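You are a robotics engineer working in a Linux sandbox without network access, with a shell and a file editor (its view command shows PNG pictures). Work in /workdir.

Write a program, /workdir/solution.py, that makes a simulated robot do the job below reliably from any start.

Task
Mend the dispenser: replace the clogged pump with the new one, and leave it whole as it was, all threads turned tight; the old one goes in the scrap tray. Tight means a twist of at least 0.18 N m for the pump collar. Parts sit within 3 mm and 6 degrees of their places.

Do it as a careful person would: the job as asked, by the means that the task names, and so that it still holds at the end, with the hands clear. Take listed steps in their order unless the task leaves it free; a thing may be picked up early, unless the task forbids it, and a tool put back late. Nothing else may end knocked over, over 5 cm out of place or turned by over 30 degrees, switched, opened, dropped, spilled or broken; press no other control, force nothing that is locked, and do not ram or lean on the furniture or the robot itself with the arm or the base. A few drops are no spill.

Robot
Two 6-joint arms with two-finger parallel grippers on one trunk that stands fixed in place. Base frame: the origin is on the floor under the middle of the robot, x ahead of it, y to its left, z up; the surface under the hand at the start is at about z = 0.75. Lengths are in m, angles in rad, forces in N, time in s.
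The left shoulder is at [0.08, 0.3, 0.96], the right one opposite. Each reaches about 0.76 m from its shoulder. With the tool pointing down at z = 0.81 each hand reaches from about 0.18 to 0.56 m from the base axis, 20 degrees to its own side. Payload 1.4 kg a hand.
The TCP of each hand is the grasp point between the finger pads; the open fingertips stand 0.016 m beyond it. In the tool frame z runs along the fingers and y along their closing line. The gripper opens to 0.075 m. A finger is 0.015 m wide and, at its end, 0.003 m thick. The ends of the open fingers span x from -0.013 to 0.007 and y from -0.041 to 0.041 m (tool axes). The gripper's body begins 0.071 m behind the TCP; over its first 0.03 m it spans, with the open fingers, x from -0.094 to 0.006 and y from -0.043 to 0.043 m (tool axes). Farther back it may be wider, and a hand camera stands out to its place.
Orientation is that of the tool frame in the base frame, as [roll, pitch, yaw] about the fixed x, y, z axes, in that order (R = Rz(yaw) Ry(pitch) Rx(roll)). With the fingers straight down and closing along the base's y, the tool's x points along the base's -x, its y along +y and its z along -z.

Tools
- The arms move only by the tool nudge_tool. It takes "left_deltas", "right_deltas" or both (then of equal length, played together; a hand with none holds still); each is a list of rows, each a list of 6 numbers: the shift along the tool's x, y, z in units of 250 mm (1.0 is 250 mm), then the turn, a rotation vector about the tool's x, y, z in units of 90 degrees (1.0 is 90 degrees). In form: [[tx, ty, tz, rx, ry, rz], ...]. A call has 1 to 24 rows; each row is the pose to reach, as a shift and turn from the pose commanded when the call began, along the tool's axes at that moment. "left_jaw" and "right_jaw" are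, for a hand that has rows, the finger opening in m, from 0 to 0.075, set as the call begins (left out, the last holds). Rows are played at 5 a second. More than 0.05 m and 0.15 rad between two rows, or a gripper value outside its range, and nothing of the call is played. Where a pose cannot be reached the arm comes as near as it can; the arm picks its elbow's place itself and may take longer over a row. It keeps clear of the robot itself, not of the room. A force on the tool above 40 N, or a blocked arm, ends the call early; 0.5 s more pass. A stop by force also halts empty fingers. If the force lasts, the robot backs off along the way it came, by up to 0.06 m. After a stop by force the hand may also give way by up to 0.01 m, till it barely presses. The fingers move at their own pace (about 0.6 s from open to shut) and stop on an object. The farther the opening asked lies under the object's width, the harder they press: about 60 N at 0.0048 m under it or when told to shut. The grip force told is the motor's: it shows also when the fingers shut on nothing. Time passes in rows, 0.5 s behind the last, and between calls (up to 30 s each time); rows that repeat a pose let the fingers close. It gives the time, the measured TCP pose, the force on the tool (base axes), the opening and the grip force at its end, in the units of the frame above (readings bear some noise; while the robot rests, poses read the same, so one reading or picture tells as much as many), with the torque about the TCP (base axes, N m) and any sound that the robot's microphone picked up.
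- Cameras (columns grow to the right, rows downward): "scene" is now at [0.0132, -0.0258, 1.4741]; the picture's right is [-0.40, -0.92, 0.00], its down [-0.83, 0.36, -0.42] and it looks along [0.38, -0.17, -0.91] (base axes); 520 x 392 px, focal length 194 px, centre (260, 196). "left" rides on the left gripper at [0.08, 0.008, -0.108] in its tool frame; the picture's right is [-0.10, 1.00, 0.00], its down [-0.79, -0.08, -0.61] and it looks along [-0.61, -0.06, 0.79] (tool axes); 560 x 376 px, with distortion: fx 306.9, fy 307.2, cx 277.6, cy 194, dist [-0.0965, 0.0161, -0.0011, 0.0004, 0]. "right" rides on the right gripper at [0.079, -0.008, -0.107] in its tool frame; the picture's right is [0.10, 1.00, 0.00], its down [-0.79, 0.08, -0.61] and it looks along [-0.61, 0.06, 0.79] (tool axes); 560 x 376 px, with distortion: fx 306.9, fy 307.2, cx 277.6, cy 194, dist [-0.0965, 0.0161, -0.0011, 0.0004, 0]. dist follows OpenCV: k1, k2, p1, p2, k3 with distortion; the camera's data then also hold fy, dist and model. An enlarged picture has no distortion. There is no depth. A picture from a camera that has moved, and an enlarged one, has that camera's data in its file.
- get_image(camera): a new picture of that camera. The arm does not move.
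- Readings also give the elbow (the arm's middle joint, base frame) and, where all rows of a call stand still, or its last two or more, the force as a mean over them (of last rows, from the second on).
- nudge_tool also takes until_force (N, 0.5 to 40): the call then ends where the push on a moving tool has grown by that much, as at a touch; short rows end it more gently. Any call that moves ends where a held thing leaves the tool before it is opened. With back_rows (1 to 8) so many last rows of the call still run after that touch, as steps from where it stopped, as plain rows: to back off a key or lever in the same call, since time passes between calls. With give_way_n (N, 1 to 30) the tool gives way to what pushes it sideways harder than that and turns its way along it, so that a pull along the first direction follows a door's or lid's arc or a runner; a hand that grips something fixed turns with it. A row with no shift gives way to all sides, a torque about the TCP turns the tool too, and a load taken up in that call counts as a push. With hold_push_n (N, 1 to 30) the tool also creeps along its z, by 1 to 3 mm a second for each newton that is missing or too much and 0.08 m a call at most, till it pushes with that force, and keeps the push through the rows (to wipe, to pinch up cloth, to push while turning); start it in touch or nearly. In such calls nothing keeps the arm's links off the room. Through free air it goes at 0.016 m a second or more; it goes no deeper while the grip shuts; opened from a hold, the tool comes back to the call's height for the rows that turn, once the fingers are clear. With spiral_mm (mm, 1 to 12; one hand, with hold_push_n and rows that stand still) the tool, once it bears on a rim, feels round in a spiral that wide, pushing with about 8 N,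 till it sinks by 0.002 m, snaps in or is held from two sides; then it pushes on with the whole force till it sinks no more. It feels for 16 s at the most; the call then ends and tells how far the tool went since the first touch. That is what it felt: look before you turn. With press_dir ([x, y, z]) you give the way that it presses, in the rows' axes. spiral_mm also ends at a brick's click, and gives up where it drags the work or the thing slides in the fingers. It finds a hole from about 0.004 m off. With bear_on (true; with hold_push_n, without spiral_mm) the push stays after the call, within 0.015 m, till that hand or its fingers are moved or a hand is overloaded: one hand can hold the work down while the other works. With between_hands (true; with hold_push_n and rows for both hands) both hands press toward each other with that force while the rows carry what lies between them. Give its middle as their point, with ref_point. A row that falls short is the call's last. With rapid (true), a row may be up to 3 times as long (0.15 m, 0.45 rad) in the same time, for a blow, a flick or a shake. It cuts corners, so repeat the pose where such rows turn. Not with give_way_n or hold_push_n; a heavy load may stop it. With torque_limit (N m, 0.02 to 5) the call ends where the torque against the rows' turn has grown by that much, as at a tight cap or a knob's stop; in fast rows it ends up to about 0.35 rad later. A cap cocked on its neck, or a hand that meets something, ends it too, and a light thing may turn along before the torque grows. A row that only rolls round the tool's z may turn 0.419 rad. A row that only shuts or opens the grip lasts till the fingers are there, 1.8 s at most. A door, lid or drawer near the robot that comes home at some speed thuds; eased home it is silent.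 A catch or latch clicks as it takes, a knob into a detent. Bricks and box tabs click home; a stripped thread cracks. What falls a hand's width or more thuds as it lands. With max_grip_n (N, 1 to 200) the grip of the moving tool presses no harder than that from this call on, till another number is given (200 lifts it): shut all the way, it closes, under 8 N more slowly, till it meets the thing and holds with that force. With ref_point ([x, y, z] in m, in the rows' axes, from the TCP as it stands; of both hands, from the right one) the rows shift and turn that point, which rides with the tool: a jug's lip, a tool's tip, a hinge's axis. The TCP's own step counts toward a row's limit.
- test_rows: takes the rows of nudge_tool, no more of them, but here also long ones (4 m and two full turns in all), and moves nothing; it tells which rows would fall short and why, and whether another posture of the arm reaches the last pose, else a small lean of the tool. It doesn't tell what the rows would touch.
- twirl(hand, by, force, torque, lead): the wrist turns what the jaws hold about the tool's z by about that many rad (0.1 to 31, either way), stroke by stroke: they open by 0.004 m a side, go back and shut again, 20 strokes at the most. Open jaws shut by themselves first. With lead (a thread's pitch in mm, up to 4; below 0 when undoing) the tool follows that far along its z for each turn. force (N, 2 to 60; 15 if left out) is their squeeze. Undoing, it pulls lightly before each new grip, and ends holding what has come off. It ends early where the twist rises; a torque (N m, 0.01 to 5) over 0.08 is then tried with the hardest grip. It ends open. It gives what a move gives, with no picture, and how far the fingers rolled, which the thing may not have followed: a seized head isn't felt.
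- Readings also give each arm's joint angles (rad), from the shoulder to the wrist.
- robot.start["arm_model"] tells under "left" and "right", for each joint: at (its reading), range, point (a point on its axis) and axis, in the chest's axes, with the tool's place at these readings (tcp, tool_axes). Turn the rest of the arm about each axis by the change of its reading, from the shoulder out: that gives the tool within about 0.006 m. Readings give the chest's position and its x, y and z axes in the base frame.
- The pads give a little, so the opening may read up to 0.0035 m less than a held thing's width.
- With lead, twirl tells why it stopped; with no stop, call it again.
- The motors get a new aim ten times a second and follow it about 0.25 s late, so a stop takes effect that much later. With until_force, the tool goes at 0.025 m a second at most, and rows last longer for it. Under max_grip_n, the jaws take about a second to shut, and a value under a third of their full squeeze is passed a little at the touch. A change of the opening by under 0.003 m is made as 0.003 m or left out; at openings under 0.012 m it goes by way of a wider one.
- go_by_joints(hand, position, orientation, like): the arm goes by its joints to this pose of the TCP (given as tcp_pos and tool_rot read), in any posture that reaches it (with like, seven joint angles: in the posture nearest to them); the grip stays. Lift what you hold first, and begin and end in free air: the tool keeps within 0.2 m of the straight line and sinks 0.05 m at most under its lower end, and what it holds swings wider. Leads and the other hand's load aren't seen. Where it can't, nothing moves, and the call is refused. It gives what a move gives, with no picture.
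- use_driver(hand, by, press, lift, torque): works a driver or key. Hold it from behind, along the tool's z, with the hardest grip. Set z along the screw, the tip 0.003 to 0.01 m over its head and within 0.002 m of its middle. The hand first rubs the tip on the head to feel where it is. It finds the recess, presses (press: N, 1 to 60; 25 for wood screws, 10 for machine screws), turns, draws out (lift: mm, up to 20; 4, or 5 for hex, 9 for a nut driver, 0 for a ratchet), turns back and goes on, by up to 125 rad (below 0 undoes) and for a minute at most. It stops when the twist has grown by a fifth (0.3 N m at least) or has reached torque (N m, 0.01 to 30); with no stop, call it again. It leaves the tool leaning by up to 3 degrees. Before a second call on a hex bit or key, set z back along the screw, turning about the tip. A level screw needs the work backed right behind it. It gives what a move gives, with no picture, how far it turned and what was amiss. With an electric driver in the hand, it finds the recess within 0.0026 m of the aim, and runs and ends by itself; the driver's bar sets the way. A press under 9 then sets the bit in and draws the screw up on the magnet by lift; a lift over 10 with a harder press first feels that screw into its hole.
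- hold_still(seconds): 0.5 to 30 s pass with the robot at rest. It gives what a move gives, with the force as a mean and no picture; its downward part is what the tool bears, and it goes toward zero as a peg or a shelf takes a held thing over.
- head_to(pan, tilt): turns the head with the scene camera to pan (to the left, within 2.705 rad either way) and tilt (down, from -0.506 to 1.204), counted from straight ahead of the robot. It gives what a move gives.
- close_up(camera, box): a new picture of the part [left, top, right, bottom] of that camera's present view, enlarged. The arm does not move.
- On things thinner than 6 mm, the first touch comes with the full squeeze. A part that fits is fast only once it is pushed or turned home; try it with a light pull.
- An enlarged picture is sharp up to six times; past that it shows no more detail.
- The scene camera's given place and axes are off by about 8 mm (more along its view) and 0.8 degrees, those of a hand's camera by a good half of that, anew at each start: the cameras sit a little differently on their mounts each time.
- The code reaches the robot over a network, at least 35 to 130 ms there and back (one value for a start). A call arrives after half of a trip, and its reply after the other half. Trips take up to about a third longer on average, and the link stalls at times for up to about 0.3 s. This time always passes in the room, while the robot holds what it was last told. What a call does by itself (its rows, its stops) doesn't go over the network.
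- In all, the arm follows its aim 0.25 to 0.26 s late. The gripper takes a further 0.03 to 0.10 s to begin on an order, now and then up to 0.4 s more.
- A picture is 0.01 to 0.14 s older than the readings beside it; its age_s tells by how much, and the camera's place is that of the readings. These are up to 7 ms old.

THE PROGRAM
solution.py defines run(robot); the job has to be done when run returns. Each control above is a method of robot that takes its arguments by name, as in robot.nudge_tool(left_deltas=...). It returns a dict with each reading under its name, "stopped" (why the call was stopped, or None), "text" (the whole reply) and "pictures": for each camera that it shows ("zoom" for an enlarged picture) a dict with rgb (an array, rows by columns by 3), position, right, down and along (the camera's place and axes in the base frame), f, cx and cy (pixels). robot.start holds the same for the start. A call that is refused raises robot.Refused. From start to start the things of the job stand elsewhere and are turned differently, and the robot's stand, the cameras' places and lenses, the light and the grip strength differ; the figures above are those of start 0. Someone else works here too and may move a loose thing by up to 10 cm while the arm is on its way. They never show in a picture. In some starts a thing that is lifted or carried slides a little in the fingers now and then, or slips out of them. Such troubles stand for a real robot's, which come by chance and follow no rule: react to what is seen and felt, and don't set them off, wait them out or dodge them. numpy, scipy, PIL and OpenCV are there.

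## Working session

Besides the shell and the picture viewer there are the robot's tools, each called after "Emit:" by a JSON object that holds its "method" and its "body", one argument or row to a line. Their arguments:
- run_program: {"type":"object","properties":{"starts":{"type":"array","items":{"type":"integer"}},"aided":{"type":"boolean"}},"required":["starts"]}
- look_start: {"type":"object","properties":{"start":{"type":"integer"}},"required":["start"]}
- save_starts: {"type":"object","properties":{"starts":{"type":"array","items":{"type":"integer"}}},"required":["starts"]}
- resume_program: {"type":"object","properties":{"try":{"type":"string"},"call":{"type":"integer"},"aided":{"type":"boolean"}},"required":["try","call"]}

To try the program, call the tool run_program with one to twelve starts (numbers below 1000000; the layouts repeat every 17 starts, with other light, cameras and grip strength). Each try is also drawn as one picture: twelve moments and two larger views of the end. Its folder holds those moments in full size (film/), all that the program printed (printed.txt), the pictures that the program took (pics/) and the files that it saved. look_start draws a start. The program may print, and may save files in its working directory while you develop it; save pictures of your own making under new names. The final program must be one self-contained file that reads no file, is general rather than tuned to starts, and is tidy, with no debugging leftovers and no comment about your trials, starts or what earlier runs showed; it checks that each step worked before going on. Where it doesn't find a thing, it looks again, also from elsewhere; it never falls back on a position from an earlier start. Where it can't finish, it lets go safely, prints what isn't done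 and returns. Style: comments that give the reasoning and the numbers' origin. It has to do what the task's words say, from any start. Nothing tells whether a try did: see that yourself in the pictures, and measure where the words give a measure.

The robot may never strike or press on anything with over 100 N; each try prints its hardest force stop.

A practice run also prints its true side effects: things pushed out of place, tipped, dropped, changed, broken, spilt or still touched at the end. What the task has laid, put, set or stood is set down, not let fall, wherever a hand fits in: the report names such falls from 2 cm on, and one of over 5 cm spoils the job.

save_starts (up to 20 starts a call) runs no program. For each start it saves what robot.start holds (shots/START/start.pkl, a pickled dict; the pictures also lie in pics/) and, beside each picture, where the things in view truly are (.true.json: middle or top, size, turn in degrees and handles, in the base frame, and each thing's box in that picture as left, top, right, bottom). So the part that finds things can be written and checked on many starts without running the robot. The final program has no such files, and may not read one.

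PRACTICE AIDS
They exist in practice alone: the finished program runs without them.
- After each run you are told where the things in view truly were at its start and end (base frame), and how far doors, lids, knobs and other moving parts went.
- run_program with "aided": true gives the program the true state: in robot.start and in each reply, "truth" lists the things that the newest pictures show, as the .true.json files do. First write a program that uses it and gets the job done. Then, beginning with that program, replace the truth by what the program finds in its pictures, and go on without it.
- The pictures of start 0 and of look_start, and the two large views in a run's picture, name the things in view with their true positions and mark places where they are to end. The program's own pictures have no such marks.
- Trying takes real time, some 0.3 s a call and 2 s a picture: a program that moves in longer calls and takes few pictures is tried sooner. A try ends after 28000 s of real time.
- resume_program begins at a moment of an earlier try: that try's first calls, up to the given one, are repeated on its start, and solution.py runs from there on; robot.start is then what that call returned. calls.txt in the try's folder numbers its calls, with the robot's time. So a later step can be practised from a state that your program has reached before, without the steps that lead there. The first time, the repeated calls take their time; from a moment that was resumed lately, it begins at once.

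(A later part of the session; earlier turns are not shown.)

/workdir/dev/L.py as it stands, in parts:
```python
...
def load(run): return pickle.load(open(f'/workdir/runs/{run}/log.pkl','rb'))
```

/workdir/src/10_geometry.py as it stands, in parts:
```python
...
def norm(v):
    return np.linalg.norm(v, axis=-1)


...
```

```bash
cd /workdir && cat dev/L.py dev/dbg.py dev/b1.py dev/base.py; cat solution.py | tail -80
```

```text
import sys,pickle,json,glob,time,copy
for f in sorted(glob.glob('/workdir/src/[1-8]*.py')): exec(compile(open(f).read(),f,'exec'))
exec(compile(open('/workdir/dev/dbg.py').read(),'dbg.py','exec'))
def load(run): return pickle.load(open(f'/workdir/runs/{run}/log.pkl','rb'))
import pickle,copy
np.set_printoptions(precision=2,suppress=True,linewidth=170)
TN={'bottle':'hand wash dispenser','cover':'dust cover','head':'pump head','collar':'pump collar','old pump':'clogged pump','new pump':'new pump','spares':'green spares tray','scrap':'scrap tray'}
def truth_pose(t): return standing(t['centre'],t['yaw']*DEG,t['foot_top_z'][0])
def drawfit(view,fit,text='',sc=1):
    im=cv2.resize(view.rgb,None,fx=sc,fy=sc,interpolation=cv2.INTER_CUBIC)
    if hasattr(fit,'marks'):
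        for u,g in zip(fit.where,fit.good): cv2.circle(im,tuple(int(round(v)) for v in (u+.5)*sc-.5),1,(0,255,0) if g else (255,0,255),-1)
    cv2.putText(im,text,(3,im.shape[0]-6),0,0.42,(255,255,0),1,cv2.LINE_AA)
    return im
def tile(ims,cols,out='/workdir/m.png'):
    h=max(i.shape[0] for i in ims);w=max(i.shape[1] for i in ims)
    W=np.zeros((h*((len(ims)+cols-1)//cols),w*cols,3),np.uint8)
    for k,i in enumerate(ims): W[h*(k//cols):h*(k//cols)+i.shape[0],w*(k%cols):w*(k%cols)+i.shape[1]]=i
    cv2.imwrite(out,W[...,::-1])
_Fit_init=Fit.__init__
def _fi(self,view,bodies,scene,z,*a,**k):
    _Fit_init(self,view,bodies,scene,z,*a,**k)
    if hasattr(self,'marks'): self.where=self.marks.pixels(scene(self.z)[0])
Fit.__init__=_fi
def shares(fit): return ' '.join('%s %.2f/%d'%(n,fit.share[n],fit.count[n]) for n in fit.share)
from L import *
s=int(sys.argv[1]); L=load(f'006_start{s}'); start=pickle.load(open(f'../shots/{s}/start.pkl','rb'))
w=World(start); T=L[0]['truth']
for h in HANDS: print(w.fit_mount(h,View(start['pictures'][h])))
for n in('bottle','spares','scrap'): w.put(n,None,truth_pose(T[TN[n]]),doubt(8,.3,.1,3))
for n in('old pump','collar','head','cover'): w.put(n,'bottle',shift(z=SEAT[n]),doubt(.01,.01,.01,.01))
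ims=[]
for e in L[2:]:
    t=time.time(); w.note(e['r']); h=e['cam']; v=View(e['pic']); before=w.pose(h)
    fit,basis=w.match(h,v,w.family('bottle')+['spares','scrap']); w.accept(fit,basis)
    d=untwist(inv(before)@w.pose(h))
    print(h[0],d[:3]*1e3,d[3:]/DEG,'z2 %.0f'%(fit.z@fit.z),shares(fit),'%.1fs'%(time.time()-t)); ims.append(drawfit(v,fit))
for h in HANDS: x=w.x[w.slots[h]]; print(x[:10]/DEG,x[10:13]*1e3,x[13:]/DEG)
print(w.place('bottle')*1e3,T[TN['bottle']]['centre'])
tile([ims[k] for k in (0,2,5,13,18,23)],3)
import pickle,time
class Bot:
    def __init__(s,robot):
        s.robot=robot; s.r=robot.start; s.truth={}; s.n=0; s.log=[]
        s.note(robot.start)
        s.kin={h:Kin(robot.start['arm_model'][h],np.array([0,0,0.96])) for h in('left','right')} if 'arm_model' in robot.start else None
    def note(s,r):
        if 'left_tcp_pos' in r: s.r=r
        for t in r.get('truth',[]) or []: s.truth[t['name']]=t
    def call(s,name,**kw):
        r=getattr(s.robot,name)(**kw); s.n+=1; s.note(r); return r
    def pose(s,h): return np.array(s.r[h+'_tcp_pos']),rpy(s.r[h+'_tool_rot'])
    def q(s,h): return np.array(s.r[h+'_joint angles'])[[0,1,3,4,5,6]]
    def rows(s,h,p,R,step=0.03,astep=0.12):
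        p0,R0=s.pose(h); d=R0.T@(p-p0); w=logr(R0.T@R)
        n=int(max(1,np.ceil(np.linalg.norm(d)/step),np.ceil(np.linalg.norm(w)/astep)))
        return [list(np.r_[d*k/n/0.25,w*k/n/(np.pi/2)]) for k in range(1,n+1)]
    def go(s,h,p,R=None,step=0.03,jaw=None,**kw):
        p=np.asarray(p,float)
        if R is None: R=s.pose(h)[1]
        if jaw is not None: kw[h+'_jaw']=jaw
        while True:
            rows=s.rows(h,p,R,step)
            r=s.call('nudge_tool',**{h+'_deltas':rows[:24]},**kw)
            if len(rows)<=24 or r['stopped']: return r
    def settle(s,h,p,R=None,tol=0.001,n=4,**kw):
        p=np.asarray(p,float)
        if R is None: R=s.pose(h)[1]
        for i in range(n):
            r=s.go(h,p,R,**kw)
            p0,R0=s.pose(h)
            if r['stopped'] or (np.linalg.norm(p0-p)<tol and np.linalg.norm(logr(R0.T@R))<0.012): break
        return r
    def jaw(s,h,w,**kw):
        return s.call('nudge_tool',**{h+'_deltas':[[0]*6],h+'_jaw':w},**kw)
    def pic(s,cam,box=None,tag=''):
        r=s.call('get_image',camera=cam) if box is None else s.call('close_up',camera=cam,box=[int(v) for v in box])
        p=dict(r['pictures'][cam if box is None else 'zoom'])
        s.log.append(dict(tag=tag,n=s.n,cam=cam,box=box,pic=p,r={k:v for k,v in s.r.items() if k not in('pictures','truth','arm_model')},truth=dict(s.truth)))
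        return p
    def save(s): pickle.dump(s.log,open('log.pkl','wb'))
    def show(s,h,tag=''):
        r=s.r
        extra=[l for l in r['text'].split('\n') if not any(l.startswith(k) for k in('t:','left_','right_','chest','head pan','left joints','right joints'))]
        print(s.n,tag,'t',r['t'],h[0],r[h+'_tcp_pos'],r[h+'_tool_rot'],'F',r[h+'_contact_force'],'M',r[h+'_moment'],'w',r[h+'_width'],r[h+'_grip_force'],extra)
    def tr(s,*names):
        s.call('get_image',camera='scene')
        for n in names or ['hand wash dispenser','dust cover','pump head','pump collar','clogged pump','new pump']:
            t=s.truth.get(n)
            if t: print('    ',n,t['centre'],t['yaw'],t['tilt'],t['foot_top_z'],'' if any(x['name']==n for x in s.robot_truth()) else '(old)')
    def robot_truth(s): return s.last_truth
    _note=note
    def note(s,r):
        s._note(r)
        if r.get('truth'): s.last_truth=r['truth']
def project(pic,P):
    d=np.asarray(P)-pic['position']; x,y,z=d@pic['right'],d@pic['down'],d@pic['along']
    x,y=x/z,y/z
    if 'dist' in pic:
        k1,k2,p1,p2,k3=pic['dist']; r2=x*x+y*y; g=1+k1*r2+k2*r2*r2+k3*r2**3
        x,y=x*g+2*p1*x*y+p2*(r2+2*x*x),y*g+p1*(r2+2*y*y)+2*p2*x*y
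    return np.stack([pic['cx']+pic['f']*x,pic['cy']+pic.get('fy',pic['f'])*y],-1)
def vec(a,l=1.): return l*np.array([np.cos(a),np.sin(a),0])
class Bot:
    def __init__(s,robot):
        s.robot=robot; s.r=robot.start; s.truth={}; s.n=0; s.log=[]
        s.note(robot.start)
        s.kin={h:Kin(robot.start['arm_model'][h],np.array([0,0,0.96])) for h in('left','right')} if 'arm_model' in robot.start else None
    def note(s,r):
        if 'left_tcp_pos' in r: s.r=r
        for t in r.get('truth',[]) or []: s.truth[t['name']]=t
    def call(s,name,**kw):
        r=getattr(s.robot,name)(**kw); s.n+=1; s.note(r); return r
    def pose(s,h): return np.array(s.r[h+'_tcp_pos']),rpy(s.r[h+'_tool_rot'])
    def q(s,h): return np.array(s.r[h+'_joint angles'])[[0,1,3,4,5,6]]
    def rows(s,h,p,R,step=0.03,astep=0.12):
        p0,R0=s.pose(h); d=R0.T@(p-p0); w=logr(R0.T@R)
        n=int(max(1,np.ceil(np.linalg.norm(d)/step),np.ceil(np.linalg.norm(w)/astep)))
        return [list(np.r_[d*k/n/0.25,w*k/n/(np.pi/2)]) for k in range(1,n+1)]
    def go(s,h,p,R=None,step=0.03,jaw=None,**kw):
        p=np.asarray(p,float)
        if R is None: R=s.pose(h)[1]
        if jaw is not None: kw[h+'_jaw']=jaw
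        while True:
            rows=s.rows(h,p,R,step)
            r=s.call('nudge_tool',**{h+'_deltas':rows[:24]},**kw)
            if len(rows)<=24 or r['stopped']: return r
    def settle(s,h,p,R=None,tol=0.001,n=4,**kw):
        p=np.asarray(p,float)
        if R is None: R=s.pose(h)[1]
        for i in range(n):
            r=s.go(h,p,R,**kw)
            p0,R0=s.pose(h)
            if r['stopped'] or (np.linalg.norm(p0-p)<tol and np.linalg.norm(logr(R0.T@R))<0.012): break
        return r
    def jaw(s,h,w,**kw):
        return s.call('nudge_tool',**{h+'_deltas':[[0]*6],h+'_jaw':w},**kw)
    def pic(s,cam,box=None,tag=''):
        r=s.call('get_image',camera=cam) if box is None else s.call('close_up',camera=cam,box=[int(v) for v in box])
        p=dict(r['pictures'][cam if box is None else 'zoom'])
        s.log.append(dict(tag=tag,n=s.n,cam=cam,box=box,pic=p,r={k:v for k,v in s.r.items() if k not in('pictures','truth','arm_model')},truth=dict(s.truth)))
        return p
    def save(s): pickle.dump(s.log,open('log.pkl','wb'))
    def show(s,h,tag=''):
        r=s.r
        extra=[l for l in r['text'].split('\n') if not any(l.startswith(k) for k in('t:','left_','right_','chest','head pan','left joints','right joints'))]
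        print(s.n,tag,'t',r['t'],h[0],r[h+'_tcp_pos'],r[h+'_tool_rot'],'F',r[h+'_contact_force'],'M',r[h+'_moment'],'w',r[h+'_width'],r[h+'_grip_force'],extra)
    def tr(s,*names):
        s.call('get_image',camera='scene')
        for n in names or ['hand wash dispenser','dust cover','pump head','pump collar','clogged pump','new pump']:
            t=s.truth.get(n)
            if t: print('    ',n,t['centre'],t['yaw'],t['tilt'],t['foot_top_z'],'' if any(x['name']==n for x in s.robot_truth()) else '(old)')
    def robot_truth(s): return s.last_truth
    _note=note
    def note(s,r):
        s._note(r)
        if r.get('truth'): s.last_truth=r['truth']
def project(pic,P):
    d=np.asarray(P)-pic['position']; x,y,z=d@pic['right'],d@pic['down'],d@pic['along']
    x,y=x/z,y/z
    if 'dist' in pic:
        k1,k2,p1,p2,k3=pic['dist']; r2=x*x+y*y; g=1+k1*r2+k2*r2*r2+k3*r2**3
        x,y=x*g+2*p1*x*y+p2*(r2+2*x*x),y*g+p1*(r2+2*y*y)+2*p2*x*y
    return np.stack([pic['cx']+pic['f']*x,pic['cy']+pic.get('fy',pic['f'])*y],-1)
def vec(a,l=1.): return l*np.array([np.cos(a),np.sin(a),0])
def run(robot):
    b=Bot(robot); D=np.radians; Z=np.array([0,0,1.])
    t=b.truth['hand wash dispenser']; c=np.array(t['centre']); c[2]=0; yaw=D(t['yaw'])
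    b.pic('left');b.pic('right')
    for h,sg in(('left',1),('right',-1)):
        b.go(h,[0.36,0.3*sg,0.97],tool(0,D(10)))
    for h,sg in(('left',1),('right',-1)):
        hl=np.arctan2(c[1]-0.3*sg,c[0]-0.06)
        P=[(0.1,0.96,20,0,0),(0.06,0.96,0,0,0),(0.06,0.96,0,40,0),(0.06,0.96,0,80,0),(0.06,0.96,0,-40,0),(0.06,0.96,0,-80,0),(0.06,0.96,0,0,0),(0.09,0.96,-15,0,0),(0.09,0.96,15,50,0),(0.09,0.96,15,-50,0),
           (0.13,0.90,20,0,0),(0.12,0.86,35,0,0),(0.12,0.86,35,35,0),(0.12,0.86,35,-35,0),(0.10,0.84,70,0,0),(0.10,0.84,70,25,0),(0.10,0.84,70,-25,0),(0.10,0.86,55,0,15),(0.13,0.90,20,0,0),(0.1,0.96,20,0,0)]
        for back,z,lean,dh,roll in P:
            a=hl+D(dh); p=c-vec(a,back)+z*Z; R=tool(a,D(lean),D(roll))
            q,e=b.kin[h].ik(p,R,b.q(h))
            if e>2e-3: print('skip',h,back,z,lean,dh); continue
            b.go(h,p,R); b.pic(h)
        b.go(h,[0.33,0.3*sg,0.97],tool(0,D(10)))
    b.log[0]['model']=robot.start['arm_model']
    b.save()
```

View /workdir/m.png

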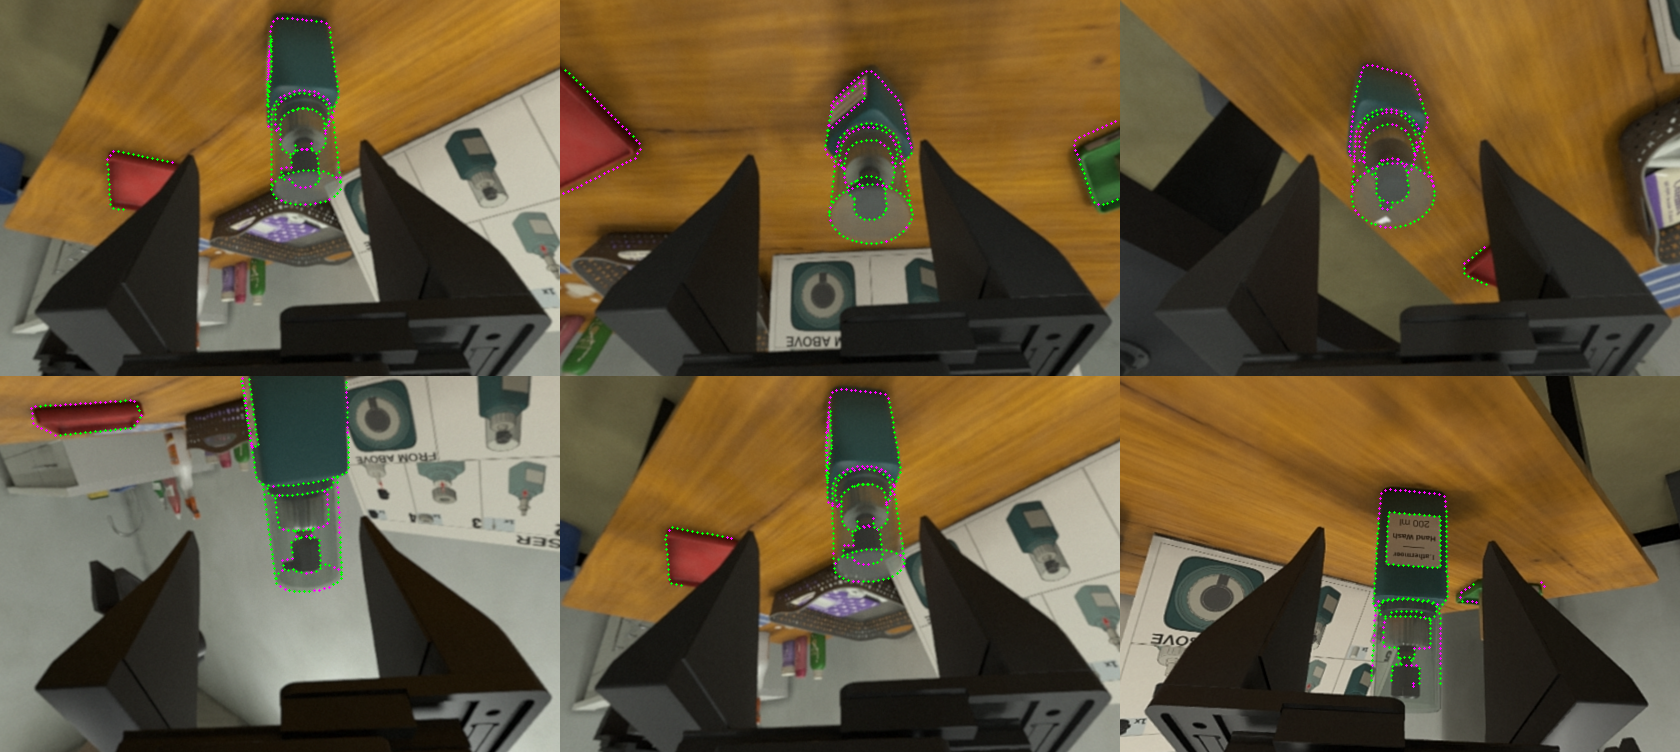

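```bash
cd /workdir && ls runs/006_start1 runs/006_start1/* | head -40; cat runs/006_start1/calls.txt | head -8; python3 -c "
import pickle
s=pickle.load(open('shots/0/start.pkl','rb'))
print(s.keys()); print(s['text'][:1500])
for k,v in s['pictures'].items(): print(k,{a:(b if a!='rgb' else b.shape) for a,b in v.items()})
"; cat shots/0/pics/000_scene.true.json | head -c 1500
```

```text
runs/006_start1/calls.txt
runs/006_start1/film.png
runs/006_start1/log.pkl
runs/006_start1/printed.txt
runs/006_start1/solution.py

runs/006_start1:
calls.txt
film
film.png
log.pkl
pics
printed.txt
solution.py

runs/006_start1/film:
00_0s.png
01_6s.png
02_14s.png
03_25s.png
04_31s.png
05_36s.png
06_41s.png
07_47s.png
08_55s.png
09_65s.png
10_71s.png
11_73s.png

runs/006_start1/pics:
000_left.json
000_left.png
000_right.json
000_right.png
000_scene.json
000_scene.png
001_left.json
001_left.png
002_right.json
002_right.png
1 0.1 s get_image
2 0.1 s get_image
3 1.3 s nudge_tool
4 2.7 s nudge_tool
5 4.8 s nudge_tool
6 4.9 s get_image
7 6.1 s nudge_tool
8 6.2 s get_image
dict_keys(['stopped', 'text', 't', 'left_tcp_pos', 'left_tool_rot', 'left_contact_force', 'left_moment', 'left_width', 'left_grip_force', 'left_joint angles', 'left_elbow', 'right_tcp_pos', 'right_tool_rot', 'right_contact_force', 'right_moment', 'right_width', 'right_grip_force', 'right_joint angles', 'right_elbow', 'chest position', 'chest axes', 'head pan, tilt', 'pictures', 'arm_model'])
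t: 0.0
left_tcp_pos: [0.3987, 0.3006, 0.8842]
left_tool_rot: [3.138, 0.002, 3.138]
left_contact_force: [-0.9, -1.0, -0.4]
left_moment: [-0.05, 0.0, 0.0]
left_width: 0.075
left_grip_force: 0.1
left_joint angles: [0.0, 0.471, 0.0, 1.623, 1.045, 1.574, -0.002]
left_elbow: [0.2001, 0.2999, 1.1949]
right_tcp_pos: [0.3919, -0.2971, 0.8842]
right_tool_rot: [3.121, -0.026, -3.14]
right_contact_force: [0.0, -0.7, -0.3]
right_moment: [0.03, -0.02, 0.0]
right_width: 0.075
right_grip_force: 0.0
right_joint angles: [-0.002, 0.473, 0.0, 1.627, 1.068, 1.55, -0.003]
right_elbow: [0.2001, -0.2999, 1.1952]
chest position: [0.0, 0.0001, 0.9599]
chest axes: [[1.0, 0.0, 0.0], [0.0, 1.0, 0.0], [0.0, 0.0, 1.0]]
head pan, tilt: [-0.41, 1.141]
scene {'position': array([ 0.0132, -0.0258,  1.4741]), 'right': array([-0.3986, -0.9171,  0.    ]), 'down': array([-0.8339,  0.3624, -0.4163]), 'along': array([ 0.3818, -0.1659, -0.9092]), 'f': 194.5, 'cx': 260.0, 'cy': 196.0, 'age_s': 0.049, 'rgb': (392, 520, 3)}
right {'position': array([ 0.3151, -0.3075,  0.9938]), 'right': array([-0.0996,  0.9947,  0.0255]), 'down': array([0.8021, 0.0652, 0.5936]), 'along': array([ 0.5888,  0.0796, -0.8044]), 'f': 306.9, 'cx': 277.6, 'cy': 194.0, 'fy': 307.2, 'dist': array([-0.0965,  0.0161, -0.0011,  0.0004,  0.    ]), 'model': 'radial', 'age_s': 0.024, 'rgb': (376, 560, 3)}
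left {'position': array([0.3185, 0.3073, 0.9917]), 'right': array([0.0985, 0.9952, 0.0057]), 'down': array([ 0.7849, -0.0812,  0.6143]), 'along': array([ 0.6118, -0.0559, -0.7891]), 'f': 306.9, 'cx': 277.6, 'cy': 194.0, 'fy': 307.2, 'dist': array([-0.0965,  0.0161, -0.0011,  0.0004,  0.    ]), 'model': 'radial', 'age_s': 0.048, 'rgb': (376, 560, 3)}
{"time_s": 0.0, "things": [{"name": "hand wash dispenser", "centre": [0.384, -0.127, 0.81], "size": [0.058, 0.058, 0.121], "yaw": -57.0, "tilt": 0, "foot_top_z": [0.75, 0.871], "box": [235, 169, 254, 192]}, {"name": "new pump", "centre": [0.422, 0.195, 0.826], "size": [0.027, 0.027, 0.136], "yaw": -82.0, "tilt": 0, "foot_top_z": [0.758, 0.894], "box": [149, 187, 161, 198]}, {"name": "pump head", "centre": [0.38, -0.129, 0.904], "size": [0.022, 0.03, 0.022], "yaw": -57.0, "tilt": 0, "foot_top_z": [0.893, 0.915], "box": [240, 160, 248, 168]}, {"name": "pump collar", "centre": [0.384, -0.127, 0.867], "size": [0.038, 0.038, 0.021], "yaw": -57.0, "tilt": 0, "foot_top_z": [0.857, 0.878], "box": [239, 165, 249, 175]}, {"name": "dust cover", "centre": [0.384, -0.127, 0.884], "size": [0.054, 0.054, 0.078], "yaw": -57.0, "tilt": 0, "foot_top_z": [0.845, 0.923], "box": [235, 155, 251, 179]}, {"name": "disp scrap", "top": [0.345, -0.354, 0.754], "size": [0.184, 0.114], "yaw": -127.0}, {"name": "scrap tray", "centre": [0.345, -0.354, 0.759], "size": [0.19, 0.12, 0.018], "yaw": -127.0, "tilt": 0, "foot_top_z": [0.75, 0.768], "box": [274, 156, 322, 189]}, {"name": "green spares tray", "centre": [0.422, 0.195, 0.793], "size": [0.11, 0.11, 0.086], "yaw": -82.0, "tilt": 0, "foot_top_z": [0.75, 0.836], "box": [149, 186, 185, 221]}, {"name": "crumpled wet wipe", "centre": [0.594, -0.326, 0.762], "corners": [[0.651, -0.299, 0.753], [0.528, -0.287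, 0.778], [0.536, -0.356, 0.76], [0.654, -0.367, 0.
```

```bash
cd /workdir && df -h . | tail -1; cd dev && python3 -c "
from L import *
L=load('005_start1')
for e in L:
    p=e['pic']
    print(e['cam'],e['box'],p['rgb'].shape,p['f'],p['cx'],p['cy'],p['along'],p['position'],[k for k in p if k not in('rgb','position','right','down','along','f','cx','cy')])
" | head -12; ls ../runs/005_start1/pics | head -20; cat ../runs/005_start1/calls.txt | head -12
python3 -c "
from L import *
for s in range(17):
    T={t['name']:t for t in json.load(open(f'../shots/{s}/pics/000_scene.true.json'))['things']}
    g=lambda n:(T[n]['centre'][:2],T[n].get('yaw')) if n in T else None
    b=np.array(T['hand wash dispenser']['centre'][:2])
    print(s,g('hand wash dispenser'),'rL %.2f rR %.2f'%(norm(b-[.06,.3]),norm(b-[.06,-.3])),g('new pump'),g('scrap tray'),g('leaflet'))
"
```

```text
/dev/vda        252G  1.5G   80G   2% /
right None (376, 560, 3) 306.9 277.6 194.0 [0.74 0.68 0.05] [ 0.27 -0.1   0.89] ['fy', 'dist', 'model', 'age_s']
right [170, 0, 450, 188] (375, 560, 3) 572.5 213.4 386.6 [0.74 0.68 0.05] [ 0.27 -0.1   0.89] ['age_s']
right [190, 120, 430, 281] (375, 560, 3) 694.8 202.5 171.8 [0.74 0.68 0.05] [ 0.27 -0.1   0.89] ['age_s']
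right None (376, 560, 3) 306.9 277.6 194.0 [ 0.21  0.93 -0.3 ] [ 0.36 -0.14  0.94] ['fy', 'dist', 'model', 'age_s']
right [170, 0, 450, 188] (375, 560, 3) 572.5 213.4 386.6 [ 0.21  0.93 -0.3 ] [ 0.36 -0.14  0.94] ['age_s']
right [190, 80, 430, 241] (375, 560, 3) 693.2 202.5 266.3 [ 0.21  0.93 -0.3 ] [ 0.36 -0.14  0.94] ['age_s']
left None (376, 560, 3) 306.9 277.6 194.0 [ 1.   -0.06  0.04] [0.32 0.34 0.89] ['fy', 'dist', 'model', 'age_s']
left [200, 40, 380, 160] (375, 560, 3) 921.5 241.0 477.6 [ 1.   -0.06  0.04] [0.32 0.34 0.89] ['age_s']
left None (376, 560, 3) 306.9 277.6 194.0 [ 0.61 -0.06 -0.79] [0.27 0.21 1.01] ['fy', 'dist', 'model', 'age_s']
left None (376, 560, 3) 306.9 277.6 194.0 [ 0.61 -0.06 -0.79] [0.27 0.21 1.01] ['fy', 'dist', 'model', 'age_s']
left None (376, 560, 3) 306.9 277.6 194.0 [ 0.61 -0.06 -0.79] [0.27 0.21 1.01] ['fy', 'dist', 'model', 'age_s']
left None (376, 560, 3) 306.9 277.6 194.0 [ 0.6  -0.06 -0.79] [0.27 0.21 1.01] ['fy', 'dist', 'model', 'age_s']
000_left.json
000_left.png
000_right.json
000_right.png
000_scene.json
000_scene.png
006_right.json
006_right.png
007_zoom.json
007_zoom.png
008_zoom.json
008_zoom.png
011_right.json
011_right.png
012_zoom.json
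012_zoom.png
013_zoom.json
013_zoom.png
017_left.json
017_left.png
1 1.4 s nudge_tool
2 3.1 s nudge_tool
3 5.1 s nudge_tool
4 6.0 s nudge_tool
5 6.1 s get_image
6 6.2 s close_up
7 6.2 s close_up
8 8.0 s nudge_tool
9 8.8 s nudge_tool
10 8.9 s get_image
11 9.0 s close_up
12 9.0 s close_up
0 ([0.384, -0.127], -57.0) rL 0.54 rR 0.37 ([0.422, 0.195], -82.0) ([0.345, -0.354], -127.0) ([0.634, -0.027], -85.0)
1 ([0.407, 0.029], -51.0) rL 0.44 rR 0.48 ([0.49, 0.33], -56.0) ([0.433, -0.36], -69.0) ([0.75, 0.085], -85.0)
2 ([0.459, 0.171], -164.0) rL 0.42 rR 0.62 ([0.447, 0.327], -67.0) ([0.367, -0.294], -105.0) ([0.719, 0.16], -90.0)
3 ([0.434, -0.132], -73.0) rL 0.57 rR 0.41 ([0.547, 0.206], -64.0) ([0.478, -0.396], -74.0) ([0.754, 0.03], -93.0)
4 ([0.5, 0.136], -47.0) rL 0.47 rR 0.62 None ([0.452, -0.176], -101.0) ([0.724, 0.231], -88.0)
5 ([0.435, 0.193], -123.0) rL 0.39 rR 0.62 ([0.483, 0.355], -76.0) ([0.457, -0.265], -91.0) ([0.693, 0.123], -87.0)
6 ([0.408, 0.053], -99.0) rL 0.43 rR 0.50 ([0.451, 0.292], -67.0) ([0.37, -0.369], -59.0) ([0.678, 0.12], -93.0)
7 ([0.3, 0.167], -66.0) rL 0.27 rR 0.53 ([0.397, 0.393], -59.0) ([0.347, -0.179], -85.0) ([0.648, 0.222], -92.0)
8 ([0.341, -0.074], -81.0) rL 0.47 rR 0.36 ([0.409, 0.167], -57.0) ([0.332, -0.357], -88.0) ([0.643, 0.093], -84.0)
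9 ([0.505, 0.114], -49.0) rL 0.48 rR 0.61 ([0.553, 0.345], -94.0) ([0.493, -0.332], -81.0) ([0.762, 0.21], -89.0)
10 ([0.462, 0.227], -67.0) rL 0.41 rR 0.66 ([0.579, 0.306], -84.0) ([0.465, -0.294], -64.0) None
11 ([0.531, 0.244], -48.0) rL 0.47 rR 0.72 None ([0.415, -0.298], -118.0) ([0.701, 0.131], -93.0)
12 ([0.417, -0.098], -54.0) rL 0.53 rR 0.41 ([0.393, 0.188], -77.0) ([0.377, -0.457], -99.0) ([0.646, 0.023], -90.0)
13 ([0.489, 0.082], -160.0) rL 0.48 rR 0.57 ([0.491, 0.288], -67.0) ([0.371, -0.328], -84.0) ([0.709, 0.031], -91.0)
14 ([0.451, 0.198], -114.0) rL 0.40 rR 0.63 ([0.425, 0.348], -80.0) ([0.33, -0.266], -120.0) ([0.611, 0.161], -90.0)
15 ([0.394, 0.18], -31.0) rL 0.35 rR 0.58 ([0.465, 0.445], -74.0) ([0.43, -0.233], -79.0) ([0.68, 0.179], -86.0)
16 ([0.364, 0.158], -74.0) rL 0.34 rR 0.55 ([0.429, 0.296], -56.0) ([0.381, -0.265], -72.0) ([0.624, 0.113], -90.0)
```

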